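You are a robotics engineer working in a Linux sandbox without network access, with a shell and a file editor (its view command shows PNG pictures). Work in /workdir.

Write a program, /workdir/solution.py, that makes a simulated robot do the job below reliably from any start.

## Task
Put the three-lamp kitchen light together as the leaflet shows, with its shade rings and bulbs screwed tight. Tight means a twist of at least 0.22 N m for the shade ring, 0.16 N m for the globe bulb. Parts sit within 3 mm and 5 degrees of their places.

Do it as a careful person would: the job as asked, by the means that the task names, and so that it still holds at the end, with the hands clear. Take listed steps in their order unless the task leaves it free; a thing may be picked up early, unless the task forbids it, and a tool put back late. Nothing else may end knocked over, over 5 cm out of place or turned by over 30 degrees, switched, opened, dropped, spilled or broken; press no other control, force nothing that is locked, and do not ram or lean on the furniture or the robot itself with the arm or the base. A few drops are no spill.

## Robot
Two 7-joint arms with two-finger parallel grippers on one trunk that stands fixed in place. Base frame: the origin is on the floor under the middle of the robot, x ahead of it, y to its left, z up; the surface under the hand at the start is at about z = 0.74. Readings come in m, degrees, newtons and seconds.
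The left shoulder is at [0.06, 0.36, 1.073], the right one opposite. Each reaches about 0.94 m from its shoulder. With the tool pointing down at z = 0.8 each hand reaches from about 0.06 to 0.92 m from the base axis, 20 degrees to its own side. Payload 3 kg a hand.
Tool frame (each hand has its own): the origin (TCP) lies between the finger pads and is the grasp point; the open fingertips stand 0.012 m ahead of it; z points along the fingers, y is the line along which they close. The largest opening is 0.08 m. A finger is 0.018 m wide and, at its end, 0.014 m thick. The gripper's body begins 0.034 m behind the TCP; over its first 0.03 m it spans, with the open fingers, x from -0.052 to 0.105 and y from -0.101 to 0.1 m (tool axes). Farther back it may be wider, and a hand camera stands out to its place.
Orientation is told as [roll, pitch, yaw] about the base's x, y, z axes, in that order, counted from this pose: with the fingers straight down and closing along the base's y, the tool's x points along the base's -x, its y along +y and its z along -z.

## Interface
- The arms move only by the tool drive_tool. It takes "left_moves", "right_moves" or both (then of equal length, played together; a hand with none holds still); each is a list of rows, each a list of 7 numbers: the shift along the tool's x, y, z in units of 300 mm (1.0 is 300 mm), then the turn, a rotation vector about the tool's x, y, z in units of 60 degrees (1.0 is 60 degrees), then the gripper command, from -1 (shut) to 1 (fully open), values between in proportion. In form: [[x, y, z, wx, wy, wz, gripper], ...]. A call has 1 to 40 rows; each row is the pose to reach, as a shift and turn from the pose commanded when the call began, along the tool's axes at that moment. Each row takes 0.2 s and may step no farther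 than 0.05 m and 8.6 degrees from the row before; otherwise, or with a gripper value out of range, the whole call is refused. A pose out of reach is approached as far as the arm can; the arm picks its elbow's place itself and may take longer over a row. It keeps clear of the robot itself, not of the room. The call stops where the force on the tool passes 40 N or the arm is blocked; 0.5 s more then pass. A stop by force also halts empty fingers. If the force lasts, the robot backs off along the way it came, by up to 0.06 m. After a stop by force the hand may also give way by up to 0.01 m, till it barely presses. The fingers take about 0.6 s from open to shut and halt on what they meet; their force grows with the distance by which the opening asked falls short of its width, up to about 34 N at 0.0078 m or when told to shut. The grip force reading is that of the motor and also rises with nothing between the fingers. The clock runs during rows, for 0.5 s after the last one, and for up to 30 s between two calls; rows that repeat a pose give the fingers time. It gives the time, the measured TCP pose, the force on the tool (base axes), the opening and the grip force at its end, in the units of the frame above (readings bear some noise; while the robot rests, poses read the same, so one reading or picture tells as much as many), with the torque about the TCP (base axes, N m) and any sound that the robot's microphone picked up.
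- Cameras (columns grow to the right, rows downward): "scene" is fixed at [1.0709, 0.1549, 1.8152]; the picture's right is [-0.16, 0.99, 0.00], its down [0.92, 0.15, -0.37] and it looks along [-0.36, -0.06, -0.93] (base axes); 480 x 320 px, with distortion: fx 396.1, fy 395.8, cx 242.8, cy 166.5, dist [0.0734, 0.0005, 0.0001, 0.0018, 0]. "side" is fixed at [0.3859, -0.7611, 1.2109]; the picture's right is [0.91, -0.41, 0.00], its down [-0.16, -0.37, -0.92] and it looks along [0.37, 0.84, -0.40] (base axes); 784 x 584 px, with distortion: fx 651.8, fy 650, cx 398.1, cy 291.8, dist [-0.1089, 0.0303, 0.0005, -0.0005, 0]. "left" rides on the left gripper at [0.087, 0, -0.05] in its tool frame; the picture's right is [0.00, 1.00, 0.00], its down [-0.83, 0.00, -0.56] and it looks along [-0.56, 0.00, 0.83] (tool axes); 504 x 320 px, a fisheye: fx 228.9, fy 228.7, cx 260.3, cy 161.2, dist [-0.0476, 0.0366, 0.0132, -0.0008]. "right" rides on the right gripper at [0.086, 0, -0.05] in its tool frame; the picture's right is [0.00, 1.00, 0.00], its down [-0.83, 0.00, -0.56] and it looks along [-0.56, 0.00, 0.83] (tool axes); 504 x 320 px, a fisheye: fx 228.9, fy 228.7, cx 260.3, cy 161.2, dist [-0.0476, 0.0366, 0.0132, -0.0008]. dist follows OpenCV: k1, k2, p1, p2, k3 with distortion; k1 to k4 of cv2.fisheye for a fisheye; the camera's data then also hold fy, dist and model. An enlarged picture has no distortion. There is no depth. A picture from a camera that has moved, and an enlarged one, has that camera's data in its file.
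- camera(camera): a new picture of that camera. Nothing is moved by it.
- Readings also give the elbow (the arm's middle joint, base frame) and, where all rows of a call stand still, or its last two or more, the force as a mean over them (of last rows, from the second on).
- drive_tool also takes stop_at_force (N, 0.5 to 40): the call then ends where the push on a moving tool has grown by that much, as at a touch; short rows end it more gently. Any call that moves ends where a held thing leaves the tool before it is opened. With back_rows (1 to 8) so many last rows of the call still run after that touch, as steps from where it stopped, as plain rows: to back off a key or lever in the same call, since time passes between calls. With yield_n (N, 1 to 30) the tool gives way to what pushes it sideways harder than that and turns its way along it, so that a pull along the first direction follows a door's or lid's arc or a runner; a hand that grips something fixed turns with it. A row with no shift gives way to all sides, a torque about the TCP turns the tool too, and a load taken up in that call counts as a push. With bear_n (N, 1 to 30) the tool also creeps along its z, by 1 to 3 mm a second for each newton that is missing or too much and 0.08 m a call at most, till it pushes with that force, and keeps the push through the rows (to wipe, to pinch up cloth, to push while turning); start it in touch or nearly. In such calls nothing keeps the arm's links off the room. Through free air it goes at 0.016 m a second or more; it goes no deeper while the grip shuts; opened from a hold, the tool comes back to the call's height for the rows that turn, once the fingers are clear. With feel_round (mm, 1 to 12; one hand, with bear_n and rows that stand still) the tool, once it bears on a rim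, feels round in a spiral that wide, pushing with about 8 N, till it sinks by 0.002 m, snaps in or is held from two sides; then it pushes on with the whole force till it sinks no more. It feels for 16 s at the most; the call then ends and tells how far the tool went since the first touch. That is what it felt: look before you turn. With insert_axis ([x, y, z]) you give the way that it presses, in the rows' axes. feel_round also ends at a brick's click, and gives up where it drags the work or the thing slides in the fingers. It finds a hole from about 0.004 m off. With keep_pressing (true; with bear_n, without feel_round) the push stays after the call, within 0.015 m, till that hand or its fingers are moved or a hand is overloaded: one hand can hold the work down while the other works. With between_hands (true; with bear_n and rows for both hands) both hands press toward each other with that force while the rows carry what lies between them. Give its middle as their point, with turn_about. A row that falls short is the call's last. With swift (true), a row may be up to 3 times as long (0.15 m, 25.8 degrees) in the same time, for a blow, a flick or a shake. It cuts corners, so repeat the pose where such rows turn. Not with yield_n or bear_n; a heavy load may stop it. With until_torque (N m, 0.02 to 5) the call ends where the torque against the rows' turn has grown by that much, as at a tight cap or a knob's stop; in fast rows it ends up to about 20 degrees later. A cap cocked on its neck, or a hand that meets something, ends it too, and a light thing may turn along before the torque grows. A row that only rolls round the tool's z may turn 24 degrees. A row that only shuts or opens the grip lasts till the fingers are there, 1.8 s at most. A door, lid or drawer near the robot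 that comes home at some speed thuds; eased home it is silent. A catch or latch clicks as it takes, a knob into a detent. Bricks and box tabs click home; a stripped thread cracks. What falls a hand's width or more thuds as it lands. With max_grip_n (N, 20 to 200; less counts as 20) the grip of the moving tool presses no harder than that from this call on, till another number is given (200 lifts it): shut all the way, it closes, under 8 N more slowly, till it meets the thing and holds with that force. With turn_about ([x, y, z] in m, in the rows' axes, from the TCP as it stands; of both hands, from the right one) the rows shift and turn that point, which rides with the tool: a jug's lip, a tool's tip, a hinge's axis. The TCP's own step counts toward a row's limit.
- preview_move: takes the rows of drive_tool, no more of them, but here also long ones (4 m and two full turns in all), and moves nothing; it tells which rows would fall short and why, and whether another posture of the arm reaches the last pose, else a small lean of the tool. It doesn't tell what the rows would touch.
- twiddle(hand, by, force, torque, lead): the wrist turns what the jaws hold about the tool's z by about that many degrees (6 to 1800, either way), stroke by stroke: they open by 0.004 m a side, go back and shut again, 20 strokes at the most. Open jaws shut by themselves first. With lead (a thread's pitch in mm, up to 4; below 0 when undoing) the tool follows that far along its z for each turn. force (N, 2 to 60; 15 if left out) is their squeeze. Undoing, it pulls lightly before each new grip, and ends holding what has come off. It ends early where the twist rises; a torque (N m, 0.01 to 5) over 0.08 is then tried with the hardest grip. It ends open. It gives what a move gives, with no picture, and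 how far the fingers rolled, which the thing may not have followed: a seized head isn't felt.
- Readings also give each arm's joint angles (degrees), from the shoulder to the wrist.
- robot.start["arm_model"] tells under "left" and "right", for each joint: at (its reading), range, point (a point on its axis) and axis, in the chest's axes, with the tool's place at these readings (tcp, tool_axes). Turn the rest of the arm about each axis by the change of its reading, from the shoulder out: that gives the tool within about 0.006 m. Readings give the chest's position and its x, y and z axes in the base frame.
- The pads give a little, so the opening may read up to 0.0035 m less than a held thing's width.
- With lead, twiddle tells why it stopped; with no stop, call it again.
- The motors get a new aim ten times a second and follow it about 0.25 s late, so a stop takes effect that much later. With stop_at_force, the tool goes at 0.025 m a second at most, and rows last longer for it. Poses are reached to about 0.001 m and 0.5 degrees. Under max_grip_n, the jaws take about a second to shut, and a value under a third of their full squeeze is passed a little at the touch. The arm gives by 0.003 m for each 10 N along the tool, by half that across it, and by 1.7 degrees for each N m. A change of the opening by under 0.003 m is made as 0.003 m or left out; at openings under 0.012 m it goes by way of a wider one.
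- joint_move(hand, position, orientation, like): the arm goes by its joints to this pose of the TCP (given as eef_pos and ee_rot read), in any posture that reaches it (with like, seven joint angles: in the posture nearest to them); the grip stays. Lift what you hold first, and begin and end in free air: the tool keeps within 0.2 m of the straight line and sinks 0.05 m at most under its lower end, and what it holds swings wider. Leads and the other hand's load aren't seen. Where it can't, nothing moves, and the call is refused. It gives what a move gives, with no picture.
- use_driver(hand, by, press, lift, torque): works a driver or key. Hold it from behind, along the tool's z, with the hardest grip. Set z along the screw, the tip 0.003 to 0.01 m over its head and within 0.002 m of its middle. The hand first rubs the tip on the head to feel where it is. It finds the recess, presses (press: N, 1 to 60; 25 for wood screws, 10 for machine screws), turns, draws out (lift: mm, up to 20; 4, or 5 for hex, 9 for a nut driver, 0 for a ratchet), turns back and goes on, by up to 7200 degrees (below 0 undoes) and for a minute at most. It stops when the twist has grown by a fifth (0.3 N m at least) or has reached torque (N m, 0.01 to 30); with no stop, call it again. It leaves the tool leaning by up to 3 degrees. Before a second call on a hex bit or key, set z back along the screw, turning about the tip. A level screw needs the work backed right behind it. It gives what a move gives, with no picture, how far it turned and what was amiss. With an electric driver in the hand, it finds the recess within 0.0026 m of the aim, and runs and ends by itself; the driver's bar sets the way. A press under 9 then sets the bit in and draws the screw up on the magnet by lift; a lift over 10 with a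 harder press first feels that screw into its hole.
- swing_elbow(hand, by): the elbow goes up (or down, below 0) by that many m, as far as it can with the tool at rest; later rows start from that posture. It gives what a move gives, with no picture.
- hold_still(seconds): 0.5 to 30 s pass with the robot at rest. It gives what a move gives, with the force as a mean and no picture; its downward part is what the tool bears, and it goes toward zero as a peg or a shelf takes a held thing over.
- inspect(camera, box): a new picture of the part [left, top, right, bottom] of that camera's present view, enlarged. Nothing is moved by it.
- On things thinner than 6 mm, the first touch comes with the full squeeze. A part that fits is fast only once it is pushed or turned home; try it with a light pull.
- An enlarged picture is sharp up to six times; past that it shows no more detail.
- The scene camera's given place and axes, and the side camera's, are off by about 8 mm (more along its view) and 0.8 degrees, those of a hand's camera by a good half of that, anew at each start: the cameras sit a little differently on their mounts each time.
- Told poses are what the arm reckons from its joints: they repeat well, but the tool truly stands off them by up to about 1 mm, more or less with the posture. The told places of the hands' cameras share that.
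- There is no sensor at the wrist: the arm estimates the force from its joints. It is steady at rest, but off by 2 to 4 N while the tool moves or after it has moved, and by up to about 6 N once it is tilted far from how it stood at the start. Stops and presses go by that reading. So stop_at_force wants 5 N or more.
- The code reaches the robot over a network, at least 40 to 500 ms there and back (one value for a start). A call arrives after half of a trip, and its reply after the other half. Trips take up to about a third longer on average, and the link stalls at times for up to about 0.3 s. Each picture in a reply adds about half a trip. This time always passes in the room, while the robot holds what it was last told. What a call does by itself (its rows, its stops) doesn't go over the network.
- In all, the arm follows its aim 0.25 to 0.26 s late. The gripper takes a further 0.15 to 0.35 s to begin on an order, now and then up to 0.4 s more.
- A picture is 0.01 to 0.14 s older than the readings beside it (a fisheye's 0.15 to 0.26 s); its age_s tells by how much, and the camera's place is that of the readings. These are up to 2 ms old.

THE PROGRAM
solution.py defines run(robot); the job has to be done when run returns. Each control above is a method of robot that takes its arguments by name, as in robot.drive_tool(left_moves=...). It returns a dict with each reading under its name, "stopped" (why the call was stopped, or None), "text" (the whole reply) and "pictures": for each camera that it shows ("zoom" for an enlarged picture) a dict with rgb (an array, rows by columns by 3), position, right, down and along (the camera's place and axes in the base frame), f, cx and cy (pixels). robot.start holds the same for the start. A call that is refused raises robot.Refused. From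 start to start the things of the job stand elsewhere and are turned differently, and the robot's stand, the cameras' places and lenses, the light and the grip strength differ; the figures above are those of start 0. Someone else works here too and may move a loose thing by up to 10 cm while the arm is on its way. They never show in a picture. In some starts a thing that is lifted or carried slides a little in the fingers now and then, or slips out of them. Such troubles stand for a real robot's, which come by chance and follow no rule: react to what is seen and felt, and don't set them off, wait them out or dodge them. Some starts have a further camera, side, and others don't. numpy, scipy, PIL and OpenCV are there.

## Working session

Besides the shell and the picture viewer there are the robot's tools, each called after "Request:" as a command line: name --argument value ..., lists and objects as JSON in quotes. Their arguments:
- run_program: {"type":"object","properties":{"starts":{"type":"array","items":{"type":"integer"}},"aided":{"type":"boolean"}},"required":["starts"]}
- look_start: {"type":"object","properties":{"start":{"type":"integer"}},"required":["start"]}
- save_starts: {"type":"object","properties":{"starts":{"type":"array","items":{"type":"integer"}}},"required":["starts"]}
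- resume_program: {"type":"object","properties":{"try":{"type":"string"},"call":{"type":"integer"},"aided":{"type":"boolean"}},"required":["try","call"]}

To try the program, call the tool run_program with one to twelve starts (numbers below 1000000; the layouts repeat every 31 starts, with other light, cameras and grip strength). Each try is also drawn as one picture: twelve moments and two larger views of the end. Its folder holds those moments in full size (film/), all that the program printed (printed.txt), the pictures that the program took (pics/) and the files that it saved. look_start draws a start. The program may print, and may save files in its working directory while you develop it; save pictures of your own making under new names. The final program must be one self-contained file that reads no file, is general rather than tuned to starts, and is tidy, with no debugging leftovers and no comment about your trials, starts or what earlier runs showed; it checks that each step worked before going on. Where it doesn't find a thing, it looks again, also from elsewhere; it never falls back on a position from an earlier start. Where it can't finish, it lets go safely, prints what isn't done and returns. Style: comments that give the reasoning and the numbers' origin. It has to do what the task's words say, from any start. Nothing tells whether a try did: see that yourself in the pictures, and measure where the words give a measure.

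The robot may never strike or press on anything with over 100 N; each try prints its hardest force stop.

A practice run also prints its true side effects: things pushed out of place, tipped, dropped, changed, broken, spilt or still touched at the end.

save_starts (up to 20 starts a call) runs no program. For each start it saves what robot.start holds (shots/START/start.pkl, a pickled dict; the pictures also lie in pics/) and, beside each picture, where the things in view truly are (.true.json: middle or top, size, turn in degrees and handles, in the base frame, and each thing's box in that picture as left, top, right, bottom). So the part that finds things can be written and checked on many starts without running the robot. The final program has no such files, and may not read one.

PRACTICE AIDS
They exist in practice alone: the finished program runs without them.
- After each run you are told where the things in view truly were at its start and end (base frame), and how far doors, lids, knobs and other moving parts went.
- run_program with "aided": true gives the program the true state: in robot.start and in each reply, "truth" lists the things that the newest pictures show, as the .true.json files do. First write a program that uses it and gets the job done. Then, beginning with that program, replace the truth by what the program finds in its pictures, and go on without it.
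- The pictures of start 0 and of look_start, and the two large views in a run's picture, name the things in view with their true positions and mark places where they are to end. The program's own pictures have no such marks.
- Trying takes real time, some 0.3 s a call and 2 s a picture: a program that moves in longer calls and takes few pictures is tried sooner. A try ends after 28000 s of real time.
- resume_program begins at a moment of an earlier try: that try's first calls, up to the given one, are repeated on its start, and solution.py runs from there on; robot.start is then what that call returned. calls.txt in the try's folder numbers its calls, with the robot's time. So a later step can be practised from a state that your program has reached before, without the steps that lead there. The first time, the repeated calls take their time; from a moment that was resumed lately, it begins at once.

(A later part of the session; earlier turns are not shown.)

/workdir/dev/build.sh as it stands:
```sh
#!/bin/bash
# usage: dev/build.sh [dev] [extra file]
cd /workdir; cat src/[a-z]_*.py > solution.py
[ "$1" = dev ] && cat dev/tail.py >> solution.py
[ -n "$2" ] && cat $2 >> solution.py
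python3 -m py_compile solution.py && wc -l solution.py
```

Request:
run_program --starts '[4,5,9,10,13,14,15,16,20,21,23,27]' --aided true

```text
start 4: the program ran to its end; ended at 852 s after 449 calls; force stops 0; side effects: none; picture: runs/015_start4/film.png
truly, at the start (base frame, m): three-lamp light bar middle [0.83, 0.12, 0.793], turned -80.0 degrees; brass sleeve middle [0.622, 0.347, 0.757], turned -113.0 degrees; barn shade middle [0.673, 0.495, 0.757], turned -94.0 degrees; brass sleeve middle [0.629, 0.253, 0.757], turned -81.0 degrees; barn shade middle [0.9, 0.459, 0.757], turned -81.0 degrees; brass sleeve middle [0.702, 0.248, 0.757], turned -83.0 degrees; barn shade middle [0.766, -0.246, 0.757], turned -100.0 degrees; shade ring middle [0.644, 0.101, 0.748], turned -72.0 degrees; globe bulb middle [0.602, -0.155, 0.783], turned -91.0 degrees; shade ring middle [0.659, 0.015, 0.748], turned -69.0 degrees; globe bulb middle [0.6, -0.22, 0.783], turned -91.0 degrees; shade ring middle [0.658, -0.067, 0.748], turned -81.0 degrees; globe bulb middle [0.599, -0.285, 0.783], turned -91.0 degrees; bulb holder card middle [0.6, -0.22, 0.752], turned -91.0 degrees
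truly, at the end (base frame, m): three-lamp light bar middle [0.794, 0.155, 0.793], turned -104.0 degrees; brass sleeve middle [0.794, 0.155, 0.811], turned -91.0 degrees; barn shade middle [0.794, 0.156, 0.846], turned -116.0 degrees; brass sleeve middle [0.835, 0.315, 0.811], turned -75.0 degrees; barn shade middle [0.834, 0.315, 0.846], turned -90.0 degrees; brass sleeve middle [0.753, -0.004, 0.811], turned -101.0 degrees; barn shade middle [0.752, -0.005, 0.846], turned -117.0 degrees; shade ring middle [0.835, 0.315, 0.839], turned 116.0 degrees; globe bulb middle [0.835, 0.315, 0.862], turned -14.0 degrees; shade ring middle [0.794, 0.155, 0.839], turned 104.0 degrees; globe bulb middle [0.794, 0.155, 0.862], turned -32.0 degrees; shade ring middle [0.753, -0.005, 0.839], turned -30.0 degrees; globe bulb middle [0.753, -0.005, 0.862], turned -65.0 degrees; bulb holder card middle [0.6, -0.22, 0.752], turned -91.0 degrees
852 The light is assembled, with rings and bulbs tight.

start 5: the program ran to its end; ended at 999 s after 461 calls; force stops 0; side effects: none; picture: runs/015_start5/film.png
truly, at the start (base frame, m): three-lamp light bar middle [0.785, 0.079, 0.793], turned -92.0 degrees; brass sleeve middle [0.654, 0.321, 0.757], turned -91.0 degrees; barn shade middle [0.638, 0.464, 0.757], turned -83.0 degrees; brass sleeve middle [0.637, 0.24, 0.757], turned -89.0 degrees; barn shade middle [0.879, 0.474, 0.757], turned -93.0 degrees; brass sleeve middle [0.676, 0.17, 0.757], turned -98.0 degrees; barn shade middle [0.831, -0.259, 0.757], turned -78.0 degrees; shade ring middle [0.633, 0.087, 0.748], turned -108.0 degrees; globe bulb middle [0.612, -0.161, 0.783], turned -84.0 degrees; shade ring middle [0.669, 0.006, 0.748],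 turned -100.0 degrees; globe bulb middle [0.619, -0.225, 0.783], turned -84.0 degrees; shade ring middle [0.633, -0.077, 0.748], turned -93.0 degrees; globe bulb middle [0.626, -0.29, 0.783], turned -84.0 degrees; bulb holder card middle [0.619, -0.225, 0.752], turned -84.0 degrees
truly, at the end (base frame, m): three-lamp light bar middle [0.791, 0.15, 0.793], turned -105.0 degrees; brass sleeve middle [0.835, 0.308, 0.811], turned -134.0 degrees; barn shade middle [0.79, 0.15, 0.846], turned -111.0 degrees; brass sleeve middle [0.791, 0.149, 0.811], turned -46.0 degrees; barn shade middle [0.834, 0.309, 0.846], turned -106.0 degrees; brass sleeve middle [0.746, -0.009, 0.811], turned -104.0 degrees; barn shade middle [0.748, -0.01, 0.846], turned -82.0 degrees; shade ring middle [0.835, 0.309, 0.839], turned 80.0 degrees; globe bulb middle [0.835, 0.309, 0.862], turned -16.0 degrees; shade ring middle [0.791, 0.15, 0.839], turned 59.0 degrees; globe bulb middle [0.791, 0.15, 0.862], turned -31.0 degrees; shade ring middle [0.747, -0.009, 0.839], turned 68.0 degrees; globe bulb middle [0.747, -0.009, 0.862], turned -54.0 degrees; bulb holder card middle [0.619, -0.226, 0.752], turned -84.0 degrees
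123 Setback: the sleeve is no longer where it was
999 The light is assembled, with rings and bulbs tight.

start 9: the program ran to its end; ended at 1020 s after 487 calls; force stops 0; side effects: none; picture: runs/015_start9/film.png
truly, at the start (base frame, m): three-lamp light bar middle [0.779, 0.125, 0.793], turned -86.0 degrees; brass sleeve middle [0.665, 0.342, 0.757], turned -116.0 degrees; barn shade middle [0.665, 0.505, 0.757], turned -88.0 degrees; brass sleeve middle [0.6, 0.247, 0.757], turned -105.0 degrees; barn shade middle [0.929, 0.42, 0.757], turned -93.0 degrees; brass sleeve middle [0.676, 0.247, 0.757], turned -73.0 degrees; barn shade middle [0.84, -0.295, 0.757], turned -90.0 degrees; shade ring middle [0.673, 0.149, 0.748], turned -114.0 degrees; globe bulb middle [0.691, -0.175, 0.783], turned -106.0 degrees; shade ring middle [0.603, 0.012, 0.748], turned -59.0 degrees; globe bulb middle [0.672, -0.238, 0.783], turned -106.0 degrees; shade ring middle [0.668, -0.085, 0.748], turned -86.0 degrees; globe bulb middle [0.654, -0.3, 0.783], turned -106.0 degrees; bulb holder card middle [0.672, -0.238, 0.752], turned -106.0 degrees
truly, at the end (base frame, m): three-lamp light bar middle [0.762, 0.188, 0.793], turned -100.0 degrees; brass sleeve middle [0.733, 0.025, 0.811], turned -141.0 degrees; barn shade middle [0.761, 0.189, 0.846], turned -114.0 degrees; brass sleeve middle [0.762, 0.188, 0.811], turned -107.0 degrees; barn shade middle [0.79, 0.35, 0.846], turned -79.0 degrees; brass sleeve middle [0.79, 0.35, 0.811], turned 25.0 degrees; barn shade middle [0.733, 0.025, 0.846], turned -94.0 degrees; shade ring middle [0.762, 0.188, 0.839], turned 50.0 degrees; globe bulb middle [0.79, 0.351, 0.862], turned -75.0 degrees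; shade ring middle [0.79, 0.351, 0.84], turned 116.0 degrees; globe bulb middle [0.762, 0.188, 0.862], turned -95.0 degrees; shade ring middle [0.733, 0.026, 0.839], turned 92.0 degrees; globe bulb middle [0.733, 0.026, 0.862], turned -66.0 degrees; bulb holder card middle [0.672, -0.238, 0.752], turned -106.0 degrees
78 Setback: the left arm was stopped: stopped in row 5 (left hand): the held thing left the tool; the commanded pose is now the measured one
1020 The light is assembled, with rings and bulbs tight.

start 10: the program ran to its end; ended at 871 s after 440 calls; force stops 0; side effects: none; picture: runs/015_start10/film.png
truly, at the start (base frame, m): three-lamp light bar middle [0.779, 0.07, 0.793], turned -99.0 degrees; brass sleeve middle [0.615, 0.331, 0.757], turned -112.0 degrees; barn shade middle [0.646, 0.499, 0.757], turned -89.0 degrees; brass sleeve middle [0.648, 0.242, 0.757], turned -84.0 degrees; barn shade middle [0.873, 0.492, 0.757], turned -71.0 degrees; brass sleeve middle [0.635, 0.168, 0.757], turned -108.0 degrees; barn shade middle [0.777, -0.298, 0.757], turned -89.0 degrees; shade ring middle [0.621, 0.084, 0.748], turned -84.0 degrees; globe bulb middle [0.65, -0.186, 0.783], turned -103.0 degrees; shade ring middle [0.61, 0.0, 0.748], turned -96.0 degrees; globe bulb middle [0.636, -0.25, 0.783], turned -103.0 degrees; shade ring middle [0.615, -0.089, 0.748], turned -80.0 degrees; globe bulb middle [0.621, -0.313, 0.783], turned -103.0 degrees; bulb holder card middle [0.636, -0.25, 0.752], turned -103.0 degrees
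truly, at the end (base frame, m): three-lamp light bar middle [0.786, 0.134, 0.793], turned -104.0 degrees; brass sleeve middle [0.787, 0.134, 0.811], turned -114.0 degrees; barn shade middle [0.786, 0.133, 0.846], turned -119.0 degrees; brass sleeve middle [0.828, 0.294, 0.811], turned -80.0 degrees; barn shade middle [0.827, 0.293, 0.846], turned -84.0 degrees; brass sleeve middle [0.746, -0.026, 0.811], turned -77.0 degrees; barn shade middle [0.745, -0.026, 0.846], turned -111.0 degrees; shade ring middle [0.786, 0.134, 0.839], turned 101.0 degrees; globe bulb middle [0.827, 0.294, 0.862], turned -24.0 degrees; shade ring middle [0.827, 0.294, 0.839], turned 80.0 degrees; globe bulb middle [0.786, 0.134, 0.862], turned -101.0 degrees; shade ring middle [0.745, -0.026, 0.839], turned 56.0 degrees; globe bulb middle [0.745, -0.026, 0.862], turned -63.0 degrees; bulb holder card middle [0.636, -0.25, 0.752], turned -103.0 degrees
870 The light is assembled, with rings and bulbs tight.

start 13: the program ran to its end; ended at 850 s after 464 calls; force stops 0; side effects: none; picture: runs/015_start13/film.png
truly, at the start (base frame, m): three-lamp light bar middle [0.771, 0.142, 0.793], turned -87.0 degrees; brass sleeve middle [0.597, 0.333, 0.757], turned -91.0 degrees; barn shade middle [0.668, 0.481, 0.757], turned -83.0 degrees; brass sleeve middle [0.668, 0.279, 0.757], turned -104.0 degrees; barn shade middle [0.84, 0.462, 0.757], turned -90.0 degrees; brass sleeve middle [0.669, 0.177, 0.757], turned -107.0 degrees; barn shade middle [0.81, -0.254, 0.757], turned -93.0 degrees; shade ring middle [0.594, 0.085, 0.748], turned -78.0 degrees; globe bulb middle [0.651, -0.185, 0.783], turned -105.0 degrees; shade ring middle [0.643, -0.001, 0.748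], turned -81.0 degrees; globe bulb middle [0.634, -0.247, 0.783], turned -105.0 degrees; shade ring middle [0.626, -0.089, 0.748], turned -86.0 degrees; globe bulb middle [0.617, -0.31, 0.783], turned -105.0 degrees; bulb holder card middle [0.634, -0.247, 0.752], turned -105.0 degrees
truly, at the end (base frame, m): three-lamp light bar middle [0.771, 0.144, 0.793], turned -101.0 degrees; brass sleeve middle [0.77, 0.144, 0.811], turned -106.0 degrees; barn shade middle [0.771, 0.145, 0.846], turned -118.0 degrees; brass sleeve middle [0.803, 0.306, 0.811], turned -102.0 degrees; barn shade middle [0.803, 0.306, 0.846], turned -107.0 degrees; brass sleeve middle [0.738, -0.018, 0.811], turned -108.0 degrees; barn shade middle [0.738, -0.018, 0.846], turned -117.0 degrees; shade ring middle [0.771, 0.144, 0.839], turned 60.0 degrees; globe bulb middle [0.803, 0.306, 0.862], turned -31.0 degrees; shade ring middle [0.803, 0.306, 0.839], turned 122.0 degrees; globe bulb middle [0.771, 0.144, 0.862], turned -102.0 degrees; shade ring middle [0.739, -0.018, 0.839], turned 110.0 degrees; globe bulb middle [0.739, -0.018, 0.862], turned -73.0 degrees; bulb holder card middle [0.634, -0.247, 0.752], turned -105.0 degrees
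850 The light is assembled, with rings and bulbs tight.

start 14: the program ran to its end; ended at 927 s after 463 calls; force stops 0; side effects: none; picture: runs/015_start14/film.png
truly, at the start (base frame, m): three-lamp light bar middle [0.761, 0.064, 0.793], turned -93.0 degrees; brass sleeve middle [0.693, 0.349, 0.757], turned -55.0 degrees; barn shade middle [0.655, 0.504, 0.757], turned -99.0 degrees; brass sleeve middle [0.655, 0.265, 0.757], turned -118.0 degrees; barn shade middle [0.879, 0.463, 0.757], turned -122.0 degrees; brass sleeve middle [0.656, 0.169, 0.757], turned -103.0 degrees; barn shade middle [0.84, -0.285, 0.757], turned -116.0 degrees; shade ring middle [0.658, 0.085, 0.748], turned -103.0 degrees; globe bulb middle [0.607, -0.183, 0.783], turned -70.0 degrees; shade ring middle [0.604, 0.008, 0.748], turned -87.0 degrees; globe bulb middle [0.629, -0.244, 0.783], turned -70.0 degrees; shade ring middle [0.646, -0.082, 0.748], turned -118.0 degrees; globe bulb middle [0.651, -0.305, 0.783], turned -70.0 degrees; bulb holder card middle [0.629, -0.244, 0.752], turned -70.0 degrees
truly, at the end (base frame, m): three-lamp light bar middle [0.789, 0.132, 0.793], turned -109.0 degrees; brass sleeve middle [0.736, -0.024, 0.811], turned -103.0 degrees; barn shade middle [0.788, 0.134, 0.846], turned -130.0 degrees; brass sleeve middle [0.788, 0.133, 0.811], turned -103.0 degrees; barn shade middle [0.841, 0.289, 0.846], turned -132.0 degrees; brass sleeve middle [0.842, 0.288, 0.811], turned -68.0 degrees; barn shade middle [0.736, -0.024, 0.846], turned -122.0 degrees; shade ring middle [0.789, 0.132, 0.839], turned 68.0 degrees; globe bulb middle [0.842, 0.288, 0.862], turned -17.0 degrees; shade ring middle [0.842, 0.288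, 0.839], turned 92.0 degrees; globe bulb middle [0.789, 0.132, 0.862], turned 23.0 degrees; shade ring middle [0.736, -0.024, 0.839], turned -56.0 degrees; globe bulb middle [0.736, -0.024, 0.862], turned -32.0 degrees; bulb holder card middle [0.629, -0.244, 0.752], turned -70.0 degrees
927 The light is assembled, with rings and bulbs tight.

start 15: the program ran to its end; ended at 928 s after 465 calls; force stops 0; side effects: none; picture: runs/015_start15/film.png
truly, at the start (base frame, m): three-lamp light bar middle [0.832, 0.125, 0.793], turned -75.0 degrees; brass sleeve middle [0.617, 0.351, 0.757], turned -74.0 degrees; barn shade middle [0.657, 0.515, 0.757], turned -89.0 degrees; brass sleeve middle [0.608, 0.274, 0.757], turned -103.0 degrees; barn shade middle [0.905, 0.484, 0.757], turned -114.0 degrees; brass sleeve middle [0.638, 0.176, 0.757], turned -65.0 degrees; barn shade middle [0.848, -0.236, 0.757], turned -83.0 degrees; shade ring middle [0.621, 0.093, 0.748], turned -93.0 degrees; globe bulb middle [0.655, -0.203, 0.783], turned -80.0 degrees; shade ring middle [0.671, 0.011, 0.748], turned -56.0 degrees; globe bulb middle [0.666, -0.267, 0.783], turned -80.0 degrees; shade ring middle [0.606, -0.093, 0.748], turned -95.0 degrees; globe bulb middle [0.677, -0.331, 0.783], turned -80.0 degrees; bulb holder card middle [0.666, -0.267, 0.752], turned -80.0 degrees
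truly, at the end (base frame, m): three-lamp light bar middle [0.782, 0.16, 0.793], turned -101.0 degrees; brass sleeve middle [0.814, 0.322, 0.811], turned -79.0 degrees; barn shade middle [0.782, 0.161, 0.846], turned -117.0 degrees; brass sleeve middle [0.783, 0.161, 0.811], turned -63.0 degrees; barn shade middle [0.814, 0.321, 0.846], turned -129.0 degrees; brass sleeve middle [0.751, -0.002, 0.811], turned -118.0 degrees; barn shade middle [0.751, -0.003, 0.846], turned -119.0 degrees; shade ring middle [0.782, 0.16, 0.839], turned 87.0 degrees; globe bulb middle [0.814, 0.322, 0.862], turned -21.0 degrees; shade ring middle [0.814, 0.322, 0.839], turned 100.0 degrees; globe bulb middle [0.782, 0.16, 0.862], turned 24.0 degrees; shade ring middle [0.751, -0.002, 0.839], turned 62.0 degrees; globe bulb middle [0.751, -0.002, 0.862], turned -47.0 degrees; bulb holder card middle [0.666, -0.267, 0.752], turned -80.0 degrees
74 Setback: the left arm was stopped: stopped in row 5 (left hand): the held thing left the tool; the commanded pose is now the measured one
928 The light is assembled, with rings and bulbs tight.

start 16: the program ran to its end; ended at 840 s after 421 calls; force stops 0; side effects: none; picture: runs/015_start16/film.png
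truly, at the start (base frame, m): three-lamp light bar middle [0.794, 0.117, 0.793], turned -94.0 degrees; brass sleeve middle [0.652, 0.336, 0.757], turned -72.0 degrees; barn shade middle [0.671, 0.515, 0.757], turned -97.0 degrees; brass sleeve middle [0.608, 0.24, 0.757], turned -83.0 degrees; barn shade middle [0.851, 0.476, 0.757], turned -94.0 degrees; brass sleeve middle [0.682, 0.211, 0.757], turned -88.0 degrees; barn shade middle [0.82, -0.294, 0.757], turned -93.0 degrees; shade ring middle [0.648, 0.112, 0.748], turned -76.0 degrees; globe bulb middle [0.674, -0.163, 0.783], turned -86.0 degrees; shade ring middle [0.604, -0.004, 0.748], turned -84.0 degrees; globe bulb middle [0.678, -0.228, 0.783], turned -86.0 degrees; shade ring middle [0.676, -0.079, 0.748], turned -89.0 degrees; globe bulb middle [0.682, -0.293, 0.783], turned -86.0 degrees; bulb holder card middle [0.678, -0.228, 0.752], turned -86.0 degrees
truly, at the end (base frame, m): three-lamp light bar middle [0.775, 0.162, 0.793], turned -98.0 degrees; brass sleeve middle [0.797, 0.326, 0.811], turned -73.0 degrees; barn shade middle [0.776, 0.163, 0.846], turned -126.0 degrees; brass sleeve middle [0.775, 0.163, 0.811], turned -105.0 degrees; barn shade middle [0.797, 0.326, 0.846], turned -104.0 degrees; brass sleeve middle [0.753, 0.0, 0.811], turned -102.0 degrees; barn shade middle [0.753, -0.001, 0.846], turned -120.0 degrees; shade ring middle [0.775, 0.162, 0.839], turned 78.0 degrees; globe bulb middle [0.797, 0.326, 0.862], turned -1.0 degrees; shade ring middle [0.797, 0.326, 0.839], turned 99.0 degrees; globe bulb middle [0.778, 0.121, 0.86], turned -81.0 degrees; shade ring middle [0.754, -0.001, 0.84], turned 147.0 degrees; globe bulb middle [0.682, -0.293, 0.783], turned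 -86.0 degrees
738 Setback: the left arm was stopped: stopped in row 11 (left hand): the held thing left the tool; the commanded pose is now the measured one
757 Setback: the bulb is no longer where it was
776 Setback: the bulb is no longer where it was
795 Setback: the bulb is no longer where it was
815 Setback: the bulb is no longer where it was
834 Setback: the bulb is no longer where it was
834 Could not assemble: a step failed six times
840 Not done: middle bulb, right bulb

start 20: the program ran to its end; ended at 937 s after 455 calls; force stops 0; side effects: none; picture: runs/015_start20/film.png
truly, at the start (base frame, m): three-lamp light bar middle [0.784, 0.129, 0.793], turned -93.0 degrees; brass sleeve middle [0.629, 0.335, 0.757], turned -90.0 degrees; barn shade middle [0.662, 0.478, 0.757], turned -79.0 degrees; brass sleeve middle [0.655, 0.245, 0.757], turned -108.0 degrees; barn shade middle [0.874, 0.475, 0.757], turned -112.0 degrees; brass sleeve middle [0.631, 0.167, 0.757], turned -79.0 degrees; barn shade middle [0.844, -0.275, 0.757], turned -59.0 degrees; shade ring middle [0.608, 0.086, 0.748], turned -95.0 degrees; globe bulb middle [0.645, -0.161, 0.783], turned -106.0 degrees; shade ring middle [0.622, 0.002, 0.748], turned -97.0 degrees; globe bulb middle [0.627, -0.224, 0.783], turned -106.0 degrees; shade ring middle [0.64, -0.075, 0.748], turned -90.0 degrees; globe bulb middle [0.609, -0.286, 0.783], turned -106.0 degrees; bulb holder card middle [0.627, -0.224, 0.752], turned -106.0 degrees
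truly, at the end (base frame, m): three-lamp light bar middle [0.797, 0.156, 0.793], turned -106.0 degrees; brass sleeve middle [0.796, 0.156, 0.811], turned -103.0 degrees; barn shade middle [0.796, 0.156, 0.846], turned -106.0 degrees; brass sleeve middle [0.752, -0.003, 0.811], turned -77.0 degrees; barn shade middle [0.84, 0.315, 0.846], turned -128.0 degrees; brass sleeve middle [0.841, 0.314, 0.811], turned -28.0 degrees; barn shade middle [0.752, -0.003, 0.846], turned -37.0 degrees; shade ring middle [0.797, 0.156, 0.839], turned 54.0 degrees; globe bulb middle [0.841, 0.315, 0.862], turned -20.0 degrees; shade ring middle [0.752, -0.003, 0.839], turned 55.0 degrees; globe bulb middle [0.797, 0.156, 0.862], turned -34.0 degrees; shade ring middle [0.841, 0.315, 0.839], turned 176.0 degrees; globe bulb middle [0.752, -0.003, 0.862], turned -74.0 degrees; bulb holder card middle [0.627, -0.224, 0.752], turned -106.0 degrees
826 Setback: the fingers met something beside the bulb
937 The light is assembled, with rings and bulbs tight.

start 21: the program ran to its end; ended at 904 s after 484 calls; force stops 0; side effects: none; picture: runs/015_start21/film.png
truly, at the start (base frame, m): three-lamp light bar middle [0.806, 0.07, 0.793], turned -82.0 degrees; brass sleeve middle [0.6, 0.33, 0.757], turned -71.0 degrees; barn shade middle [0.635, 0.497, 0.757], turned -87.0 degrees; brass sleeve middle [0.685, 0.245, 0.757], turned -95.0 degrees; barn shade middle [0.85, 0.47, 0.757], turned -108.0 degrees; brass sleeve middle [0.597, 0.198, 0.757], turned -100.0 degrees; barn shade middle [0.858, -0.294, 0.757], turned -100.0 degrees; shade ring middle [0.681, 0.167, 0.748], turned -74.0 degrees; globe bulb middle [0.662, -0.167, 0.783], turned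 -88.0 degrees; shade ring middle [0.683, 0.031, 0.748], turned -73.0 degrees; globe bulb middle [0.665, -0.232, 0.783], turned -88.0 degrees; shade ring middle [0.596, -0.023, 0.748], turned -102.0 degrees; globe bulb middle [0.667, -0.297, 0.783], turned -88.0 degrees; bulb holder card middle [0.665, -0.232, 0.752], turned -88.0 degrees
truly, at the end (base frame, m): three-lamp light bar middle [0.797, 0.154, 0.793], turned -107.0 degrees; brass sleeve middle [0.797, 0.154, 0.811], turned -83.0 degrees; barn shade middle [0.796, 0.155, 0.846], turned -117.0 degrees; brass sleeve middle [0.751, -0.003, 0.811], turned -167.0 degrees; barn shade middle [0.844, 0.312, 0.846], turned -122.0 degrees; brass sleeve middle [0.845, 0.311, 0.811], turned -88.0 degrees; barn shade middle [0.751, -0.004, 0.846], turned -97.0 degrees; shade ring middle [0.797, 0.154, 0.839], turned 94.0 degrees; globe bulb middle [0.844, 0.312, 0.862], turned -10.0 degrees; shade ring middle [0.844, 0.312, 0.839], turned 90.0 degrees; globe bulb middle [0.797, 0.154, 0.862], turned -92.0 degrees; shade ring middle [0.75, -0.004, 0.84], turned 44.0 degrees; globe bulb middle [0.75, -0.004, 0.862], turned -54.0 degrees; bulb holder card middle [0.665, -0.232, 0.752], turned -88.0 degrees
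207 Setback: the right arm was stopped: stopped in row 6 (right hand): the held thing left the tool; the commanded pose is now the measured one
904 The light is assembled, with rings and bulbs tight.

start 23: the program ran to its end; ended at 886 s after 463 calls; force stops 0; side effects: none; picture: runs/015_start23/film.png
truly, at the start (base frame, m): three-lamp light bar middle [0.782, 0.128, 0.793], turned -94.0 degrees; brass sleeve middle [0.67, 0.345, 0.757], turned -87.0 degrees; barn shade middle [0.647, 0.468, 0.757], turned -98.0 degrees; brass sleeve middle [0.652, 0.242, 0.757], turned -87.0 degrees; barn shade middle [0.88, 0.484, 0.757], turned -86.0 degrees; brass sleeve middle [0.62, 0.176, 0.757], turned -90.0 degrees; barn shade middle [0.846, -0.264, 0.757], turned -103.0 degrees; shade ring middle [0.668, 0.094, 0.748], turned -115.0 degrees; globe bulb middle [0.695, -0.205, 0.783], turned -100.0 degrees; shade ring middle [0.628, 0.014, 0.748], turned -94.0 degrees; globe bulb middle [0.684, -0.269, 0.783], turned -100.0 degrees; shade ring middle [0.645, -0.108, 0.748], turned -67.0 degrees; globe bulb middle [0.672, -0.333, 0.783], turned -100.0 degrees; bulb holder card middle [0.684, -0.269, 0.752], turned -100.0 degrees
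truly, at the end (base frame, m): three-lamp light bar middle [0.795, 0.143, 0.793], turned -106.0 degrees; brass sleeve middle [0.75, -0.015, 0.811], turned -74.0 degrees; barn shade middle [0.796, 0.144, 0.846], turned -122.0 degrees; brass sleeve middle [0.84, 0.302, 0.811], turned -80.0 degrees; barn shade middle [0.84, 0.302, 0.846], turned -103.0 degrees; brass sleeve middle [0.796, 0.144, 0.811], turned -132.0 degrees; barn shade middle [0.75, -0.016, 0.846], turned -124.0 degrees; shade ring middle [0.795, 0.143, 0.839], turned 52.0 degrees; globe bulb middle [0.84, 0.302, 0.862], turned -82.0 degrees; shade ring middle [0.84, 0.302, 0.84], turned 130.0 degrees; globe bulb middle [0.795, 0.143, 0.862], turned -102.0 degrees; shade ring middle [0.75, -0.015, 0.839], turned 65.0 degrees; globe bulb middle [0.75, -0.015, 0.862], turned -65.0 degrees; bulb holder card middle [0.684, -0.269, 0.752], turned -100.0 degrees
886 The light is assembled, with rings and bulbs tight.

start 27: the program ran to its end; ended at 872 s after 447 calls; force stops 0; side effects: none; picture: runs/015_start27/film.png
truly, at the start (base frame, m): three-lamp light bar middle [0.807, 0.076, 0.793], turned -82.0 degrees; brass sleeve middle [0.607, 0.347, 0.757], turned -77.0 degrees; barn shade middle [0.654, 0.484, 0.757], turned -104.0 degrees; brass sleeve middle [0.6, 0.272, 0.757], turned -111.0 degrees; barn shade middle [0.908, 0.479, 0.757], turned -112.0 degrees; brass sleeve middle [0.681, 0.258, 0.757], turned -116.0 degrees; barn shade middle [0.813, -0.278, 0.757], turned -92.0 degrees; shade ring middle [0.598, 0.086, 0.748], turned -86.0 degrees; globe bulb middle [0.631, -0.166, 0.783], turned -74.0 degrees; shade ring middle [0.635, 0.009, 0.748],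 turned -76.0 degrees; globe bulb middle [0.649, -0.228, 0.783], turned -74.0 degrees; shade ring middle [0.634, -0.07, 0.748], turned -87.0 degrees; globe bulb middle [0.668, -0.291, 0.783], turned -74.0 degrees; bulb holder card middle [0.649, -0.228, 0.752], turned -74.0 degrees
truly, at the end (base frame, m): three-lamp light bar middle [0.794, 0.152, 0.793], turned -107.0 degrees; brass sleeve middle [0.843, 0.31, 0.811], turned -79.0 degrees; barn shade middle [0.794, 0.152, 0.846], turned -132.0 degrees; brass sleeve middle [0.795, 0.152, 0.811], turned -68.0 degrees; barn shade middle [0.842, 0.31, 0.846], turned -128.0 degrees; brass sleeve middle [0.747, -0.006, 0.811], turned -133.0 degrees; barn shade middle [0.747, -0.006, 0.846], turned -117.0 degrees; shade ring middle [0.794, 0.152, 0.839], turned 71.0 degrees; globe bulb middle [0.842, 0.31, 0.862], turned -22.0 degrees; shade ring middle [0.842, 0.31, 0.839], turned 146.0 degrees; globe bulb middle [0.794, 0.152, 0.862], turned 22.0 degrees; shade ring middle [0.747, -0.006, 0.839], turned 113.0 degrees; globe bulb middle [0.747, -0.006, 0.862], turned -39.0 degrees; bulb holder card middle [0.649, -0.228, 0.752], turned -74.0 degrees
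872 The light is assembled, with rings and bulbs tight.
```

```bash
cd /workdir; cp -r src old/src_015; dev/build.sh; cp solution.py old/solution_015.py; grep -h BREAKAWAY runs/015*/log.txt | cut -c8-; grep -h -A5 "FALSE?" runs/015_start{4,5,9,10}/log.txt | grep -E "FALSE|fit" | cut -c8-130; awk '$1>=715 && $1<=760' runs/015_start16/log.txt | cut -c1-170; awk '$1>=812 && $1<=850' runs/015_start20/log.txt | cut -c1-170
```

```text
1088 solution.py
BREAKAWAY ring [-0.01 0.06 -0.12 -0.05 -0.15 -0.07 -0.07 -0.14] -0.11
BREAKAWAY bulb [-0.22 -0.17 -0.15 -0.25 -0.21 -0.23 -0.13 -0.16] -0.09
BREAKAWAY ring [-0.55 -0.72 -0.68 -0.42 -0.17 0.04 -0.04 0.01] 0.14
BREAKAWAY bulb [-0.12 -0.01 -0.02 0.02 0.04 0.09 0.03 0.15] 0.14
BREAKAWAY ring [-0.54 -0.70 -0.54 -0.39 -0.28 -0.24 -0.21 -0.12] -0.14
BREAKAWAY bulb [-0.14 -0.18 -0.09 0.04 -0.04 0.04 -0.02 -0.07] 0.03
BREAKAWAY ring [-0.75 -0.71 -0.48 -0.32 -0.10 -0.12 -0.18 -0.01] 0.06
BREAKAWAY bulb [-0.19 -0.23 -0.05 -0.07 -0.09 0.03 0.01 -0.09] -0.07
BREAKAWAY ring [-0.01 -0.05 -0.09 -0.12 -0.15 -0.17 -0.12 -0.15] -0.16
BREAKAWAY ring [0.03 0.00 0.06 0.00 0.11 0.01 0.15 0.03] 0.04
BREAKAWAY bulb [-0.07 0.03 0.02 -0.09 -0.15 -0.12 0.10 0.16] 0.22
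BREAKAWAY ring [-0.42 -0.18 -0.20 -0.17 -0.16 -0.08 -0.02 -0.16] 0.04
BREAKAWAY bulb [-0.19 -0.18 -0.23 -0.27 -0.14 -0.11 -0.22 -0.13] -0.06
BREAKAWAY ring [-0.05 -0.37 -0.57 -0.39 -0.27 -0.28 -0.22 -0.09] -0.07
BREAKAWAY bulb [-0.20 -0.19 -0.16 -0.13 -0.11 -0.08 -0.01 -0.06] -0.07
BREAKAWAY ring [-0.64 -0.68 -0.43 -0.34 -0.24 -0.22 -0.25 -0.23] -0.13
BREAKAWAY bulb [-0.18 -0.17 -0.20 -0.22 -0.24 -0.25 -0.24 -0.19] -0.17
BREAKAWAY ring [-0.22 -0.37 -0.70 -0.41 -0.24 -0.25 -0.24 -0.14] -0.01
BREAKAWAY bulb [-0.04 -0.14 -0.19 -0.20 -0.22 -0.15 -0.11 -0.10] 0.00
BREAKAWAY ring [-0.27 -0.25 -0.19 -0.04 -0.01 -0.07 -0.42 -0.53] -0.08
BREAKAWAY bulb [-0.22 -0.22 -0.16 -0.15 -0.12 -0.07 -0.04 -0.06] 0.03
BREAKAWAY ring [-0.60 -0.75 -0.77 -0.67 -0.56 -0.34 -0.24 -0.25] -0.09
BREAKAWAY bulb [-0.21 -0.26 -0.24 -0.18 -0.06 0.03 0.21 0.12] 0.04
FALSE? shade on sleeve
 fit shade v73 <genexpr> sup 0.23 d [3.3 -0.4 3.3] ax [1.1 -0.6] dT[-61.2 -144.8 83.2] tilt 0
 fit shade v73 <genexpr> sup 0.22 d [3.0 -0.3 -5.0] ax [0.7 -1.1] dT[-61.6 -144.8 84.0] tilt 0
 fit shade v73 <genexpr> sup 0.14 d [-1.1 0.5 -5.5] ax [0.8 -1.2] dT[-65.7 -144.0 92.5] tilt 0
FALSE? shade from above
FALSE? shade on sleeve
 fit shade v85 <genexpr> sup 0.28 d [3.6 -0.1 1.8] ax [1.3 -1.7] dT[-42.8 -165.4 81.8] tilt 0
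 fit shade v85 <genexpr> sup 0.26 d [2.6 -0.3 -4.3] ax [2.1 0.1] dT[-43.6 -165.0 84.7] tilt 0
 fit shade v85 <genexpr> sup 0.16 d [-0.1 -0.2 -4.1] ax [-4.9 0.1] dT[-48.4 -164.9 93.8] tilt 0
FALSE? shade from above
FALSE? shade on sleeve
 fit shade v92 <genexpr> sup 0.28 d [2.6 0.2 4.5] ax [3.2 -0.8] dT[-135.9 -68.1 84.5] tilt 0
 fit shade v92 <genexpr> sup 0.28 d [0.9 -0.3 -0.8] ax [1.3 0.7] dT[-138.2 -68.1 88.2] tilt 0
 fit shade v92 <genexpr> sup 0.27 d [-0.0 0.1 -8.0] ax [1.9 -0.7] dT[-138.9 -68.2 90.0] tilt 0
FALSE? shade from above
FALSE? shade on sleeve
 fit shade v73 <genexpr> sup 0.19 d [0.6 -1.6 -3.6] ax [6.5 0.3] dT[-43.4 -198.7 76.3] tilt 0
 fit shade v73 <genexpr> sup 0.23 d [1.8 -0.6 -1.6] ax [1.8 -1.5] dT[-43.6 -198.2 87.4] tilt 0
 fit shade v73 <genexpr> sup 0.15 d [-0.4 -0.6 -7.5] ax [5.2 -0.1] dT[-44.8 -197.8 90.4] tilt 0
FALSE? shade from above
 715.7  fit bulb v360 look_in_hand sup 0.70 d [11.2 -3.1 1.4] ax [-16.6 -13.0] dT[4.1 2.6 1.5] tilt 0
 715.7  fit bulb v360 look_in_hand sup 0.61 d [3.5 -5.7 -0.9] ax [2.4 -4.7] dT[-0.7 0.5 0.5] tilt 0
 715.7  fit bulb v360 look_in_hand sup 0.71 d [3.9 2.1 1.0] ax [-14.2 -8.1] dT[3.5 1.3 1.1] tilt 0
 715.7  fit bulb v360 look_in_hand sup 0.82 d [0.3 -0.3 0.0] ax [0.3 -0.1] dT[-0.2 -0.7 0.4] tilt 0
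 715.7  fit bulb v360 look_in_hand sup 0.86 d [10.1 4.8 -1.1] ax [0.3 -0.0] dT[-0.1 -0.7 0.4] tilt 0
 715.7  fit bulb v360 look_in_hand sup 0.73 d [2.2 10.2 0.6] ax [-17.7 -6.4] dT[4.4 0.9 1.3] tilt 0
 715.7  fit bulb v360 look_in_hand sup 0.58 d [-1.3 2.6 -0.6] ax [-3.4 7.4] dT[0.9 -2.7 0.6] tilt 0
 715.7  search socket v360 put_on sup 0.70 d [-0.7 -1.4 0.0] ax [0.0 0.0] dT[-0.5 -0.8 0.0]
 715.7   c361 r n5  [754.9 -1.3 906.2] [0.0 0.0 27.1] j7 3.0 F [-0.1 -2.6 0.5] Tz -0.04 w 47.0 21.6  
 717.9   c362 r n5 {'stop_at_force': 7} [754.6 -1.5 887.3] [0.0 0.0 27.1] j7 3.1 F [0.5 -1.8 -1.0] Tz -0.09 w 47.0 21.6 STOP stopped in row 5 (right hand): the force on t
 719.9   c363 r n1  [754.6 -1.5 887.3] [0.0 0.0 27.1] j7 3.1 F [0.9 -1.5 -0.2] Tz -0.08 w 61.8 0.2  
 721.2 > take left bulb[755 -2 834]
 721.2   c364 r n21  [470.2 -500.3 1051.2] [0.1 -0.1 -19.0] j7 3.4 F [0.3 -1.0 -0.2] Tz -0.26 w 61.8 0.0  
 726.1   c365 l n17  [754.2 -2.1 940.1] [-0.3 0.2 -27.8] j7 -0.5 F [-1.0 -0.1 0.2] Tz -0.02 w 62.1 0.1  
 730.3  search bulb v366 take sup 0.78 d [0.1 0.3 0.0] ax [0.0 0.0] dT[0.4 -0.2 -0.5] tilt 0
 730.3   c367 l n5 {'stop_at_force': 7} [754.3 -1.8 887.0] [0.0 0.1 -27.4] j7 0.0 F [0.6 -0.8 1.9] Tz 0.02 w 62.1 0.0  
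 733.7   c368 l n1 {'max_grip_n': 22} [754.7 -1.3 887.4] [0.0 0.0 -27.4] j7 0.0 F [0.5 1.2 1.9] Tz 0.02 w 46.4 21.0  
 735.6 > put_on left bulb[-1 0 53] 1
 735.6   c369 l n12  [774.9 157.4 940.2] [0.0 0.2 -15.7] j7 -1.9 F [0.7 0.8 0.2] Tz -0.2 w 31.3 0.2 STOP stopped in row 11 (left hand): the held thing left the tool; the 
 738.5 PRINT Setback: the left arm was stopped: stopped in row 11 (left hand): the held thing left the tool; the commanded pose is now the measured one
 738.5 > let_go
 738.5   c370 l n1  [775.1 157.5 940.1] [-0.1 0.2 -15.7] j7 -1.9 F [0.4 0.4 0.1] Tz -0.14 w 47.3 0.0  
 739.8 > survey
 739.8 > look_at_socket left bulb 2
 739.8   c371 l n8  [755.0 -1.5 951.2] [0.0 0.0 -27.6] j7 -0.5 F [-0.1 0.3 0.8] Tz 0.03 w 80.0 0.1  
 742.1  fit bulb v372 <genexpr> sup 0.25 d [-0.1 -1.1 5.6] ax [0.4 2.0] dT[-22.5 -122.3 9.1] tilt 78
 742.1  fit bulb v372 <genexpr> sup 0.30 d [-4.3 1.6 6.8] ax [2.3 -2.3] dT[-25.4 -122.4 19.2] tilt 78
 742.1  fit bulb v372 <genexpr> sup 0.32 d [-4.2 1.7 -3.1] ax [3.3 -3.3] dT[-24.6 -123.1 18.3] tilt 78
 742.1   c373 l n8  [679.2 119.8 1059.4] [-0.1 -0.2 -0.1] j7 19.4 F [0.8 -0.3 0.4] Tz -0.1 w 80.0 0.0  
 744.8   c375 l n10  [679.6 400.0 1060.0] [-0.1 -0.1 -0.1] j7 -6.4 F [0.8 -1.1 -0.3] Tz -0.07 w 80.0 0.1  
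 747.9   c377 l n17  [620.5 -159.6 1059.2] [0.1 -0.1 0.0] j7 42.8 F [-0.6 2.1 0.7] Tz 0.03 w 80.0 0.2  
 752.3    bulb [682 -294 744] [0.00 0.00 1.00]
 752.3    bulb [520 -184 744] [0.00 0.00 1.00]
 752.3    front 0.552
 752.3 > install bulb 1
 752.3 > take left bulb[520 -184 744]
 752.3   c379 l n16  [520.4 -184.1 851.4] [0.0 0.1 -49.6] j7 4.3 F [0.8 -0.4 2.4] Tz -0.03 w 61.8 0.0  
 757.2  search bulb v380 take sup 0.09 d [10.4 -5.3 0.0] ax [0.0 0.0] dT[-151.6 103.7 -0.5] tilt 0
 757.2 PRINT Setback: the bulb is no longer where it was
 757.2 > let_go
 757.2 > survey
 757.2 > look_at_socket left bulb 2
 757.2   c381 l n16  [755.1 -0.6 950.3] [-0.1 0.3 -27.6] j7 0.5 F [0.4 0.4 1.4] Tz -0.08 w 80.0 0.0  
 813.7   c402 l n15  [469.5 500.2 1049.1] [-0.1 0.0 18.9] j7 7.3 F [-0.2 0.2 1.9] Tz -0.13 w 62.2 0.1  
 817.5   c403 r n15  [608.7 -290.0 851.2] [0.0 0.1 7.1] j7 6.7 F [0.1 0.3 0.1] Tz -0.01 w 61.8 0.0  
 821.3  search bulb v404 take sup 0.68 d [1.5 3.7 0.0] ax [0.0 0.0] dT[0.5 -0.3 -0.5] tilt 0
 821.3   c405 r n4  [609.6 -286.0 851.3] [0.0 0.0 7.0] j7 7.2 F [0.0 -2.7 -0.6] Tz 0.05 w 61.8 0.0  
 823.2   c406 r n5 {'stop_at_force': 7} [610.1 -286.8 803.8] [0.0 0.0 7.5] j7 8.4 F [1.5 1.7 1.0] Tz 0.05 w 61.8 0.0 STOP stopped in row 5 (right hand): the force on the 
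 826.3 PRINT Setback: the fingers met something beside the bulb
 826.3 > let_go
 826.3 > survey
 826.3   c407 r n16  [470.6 -500.0 1050.9] [0.1 0.1 -18.6] j7 -0.9 F [1.1 0.5 1.1] Tz -0.24 w 61.8 0.1  
 830.2   c408 l n14  [680.2 119.2 1059.4] [-0.2 0.0 0.2] j7 20.6 F [-1.9 2.6 1.2] Tz 0.06 w 80.0 0.1  
 833.8   c410 l n10  [679.7 400.0 1060.4] [0.1 0.1 0.1] j7 -5.4 F [-0.4 1.1 0.0] Tz 0.13 w 80.0 0.0  
 837.0   c412 l n17  [619.7 -159.7 1060.3] [0.1 0.1 0.1] j7 43.6 F [2.4 0.3 -0.5] Tz -0.18 w 80.0 0.1  
 841.6    bulb [608 -290 744] [0.00 0.00 1.00]
 841.6    front 0.556
 841.6 > install bulb 2
 841.6 > take right bulb[608 -290 744]
 841.6   c414 l n19  [471.0 500.7 1049.9] [0.0 -0.2 18.7] j7 8.1 F [-0.5 0.1 0.4] Tz -0.14 w 80.0 0.1  
 847.2   c415 r n15  [608.3 -289.8 850.0] [-0.1 0.0 7.4] j7 5.8 F [1.3 -1.6 2.1] Tz 0.01 w 61.8 0.0  
```

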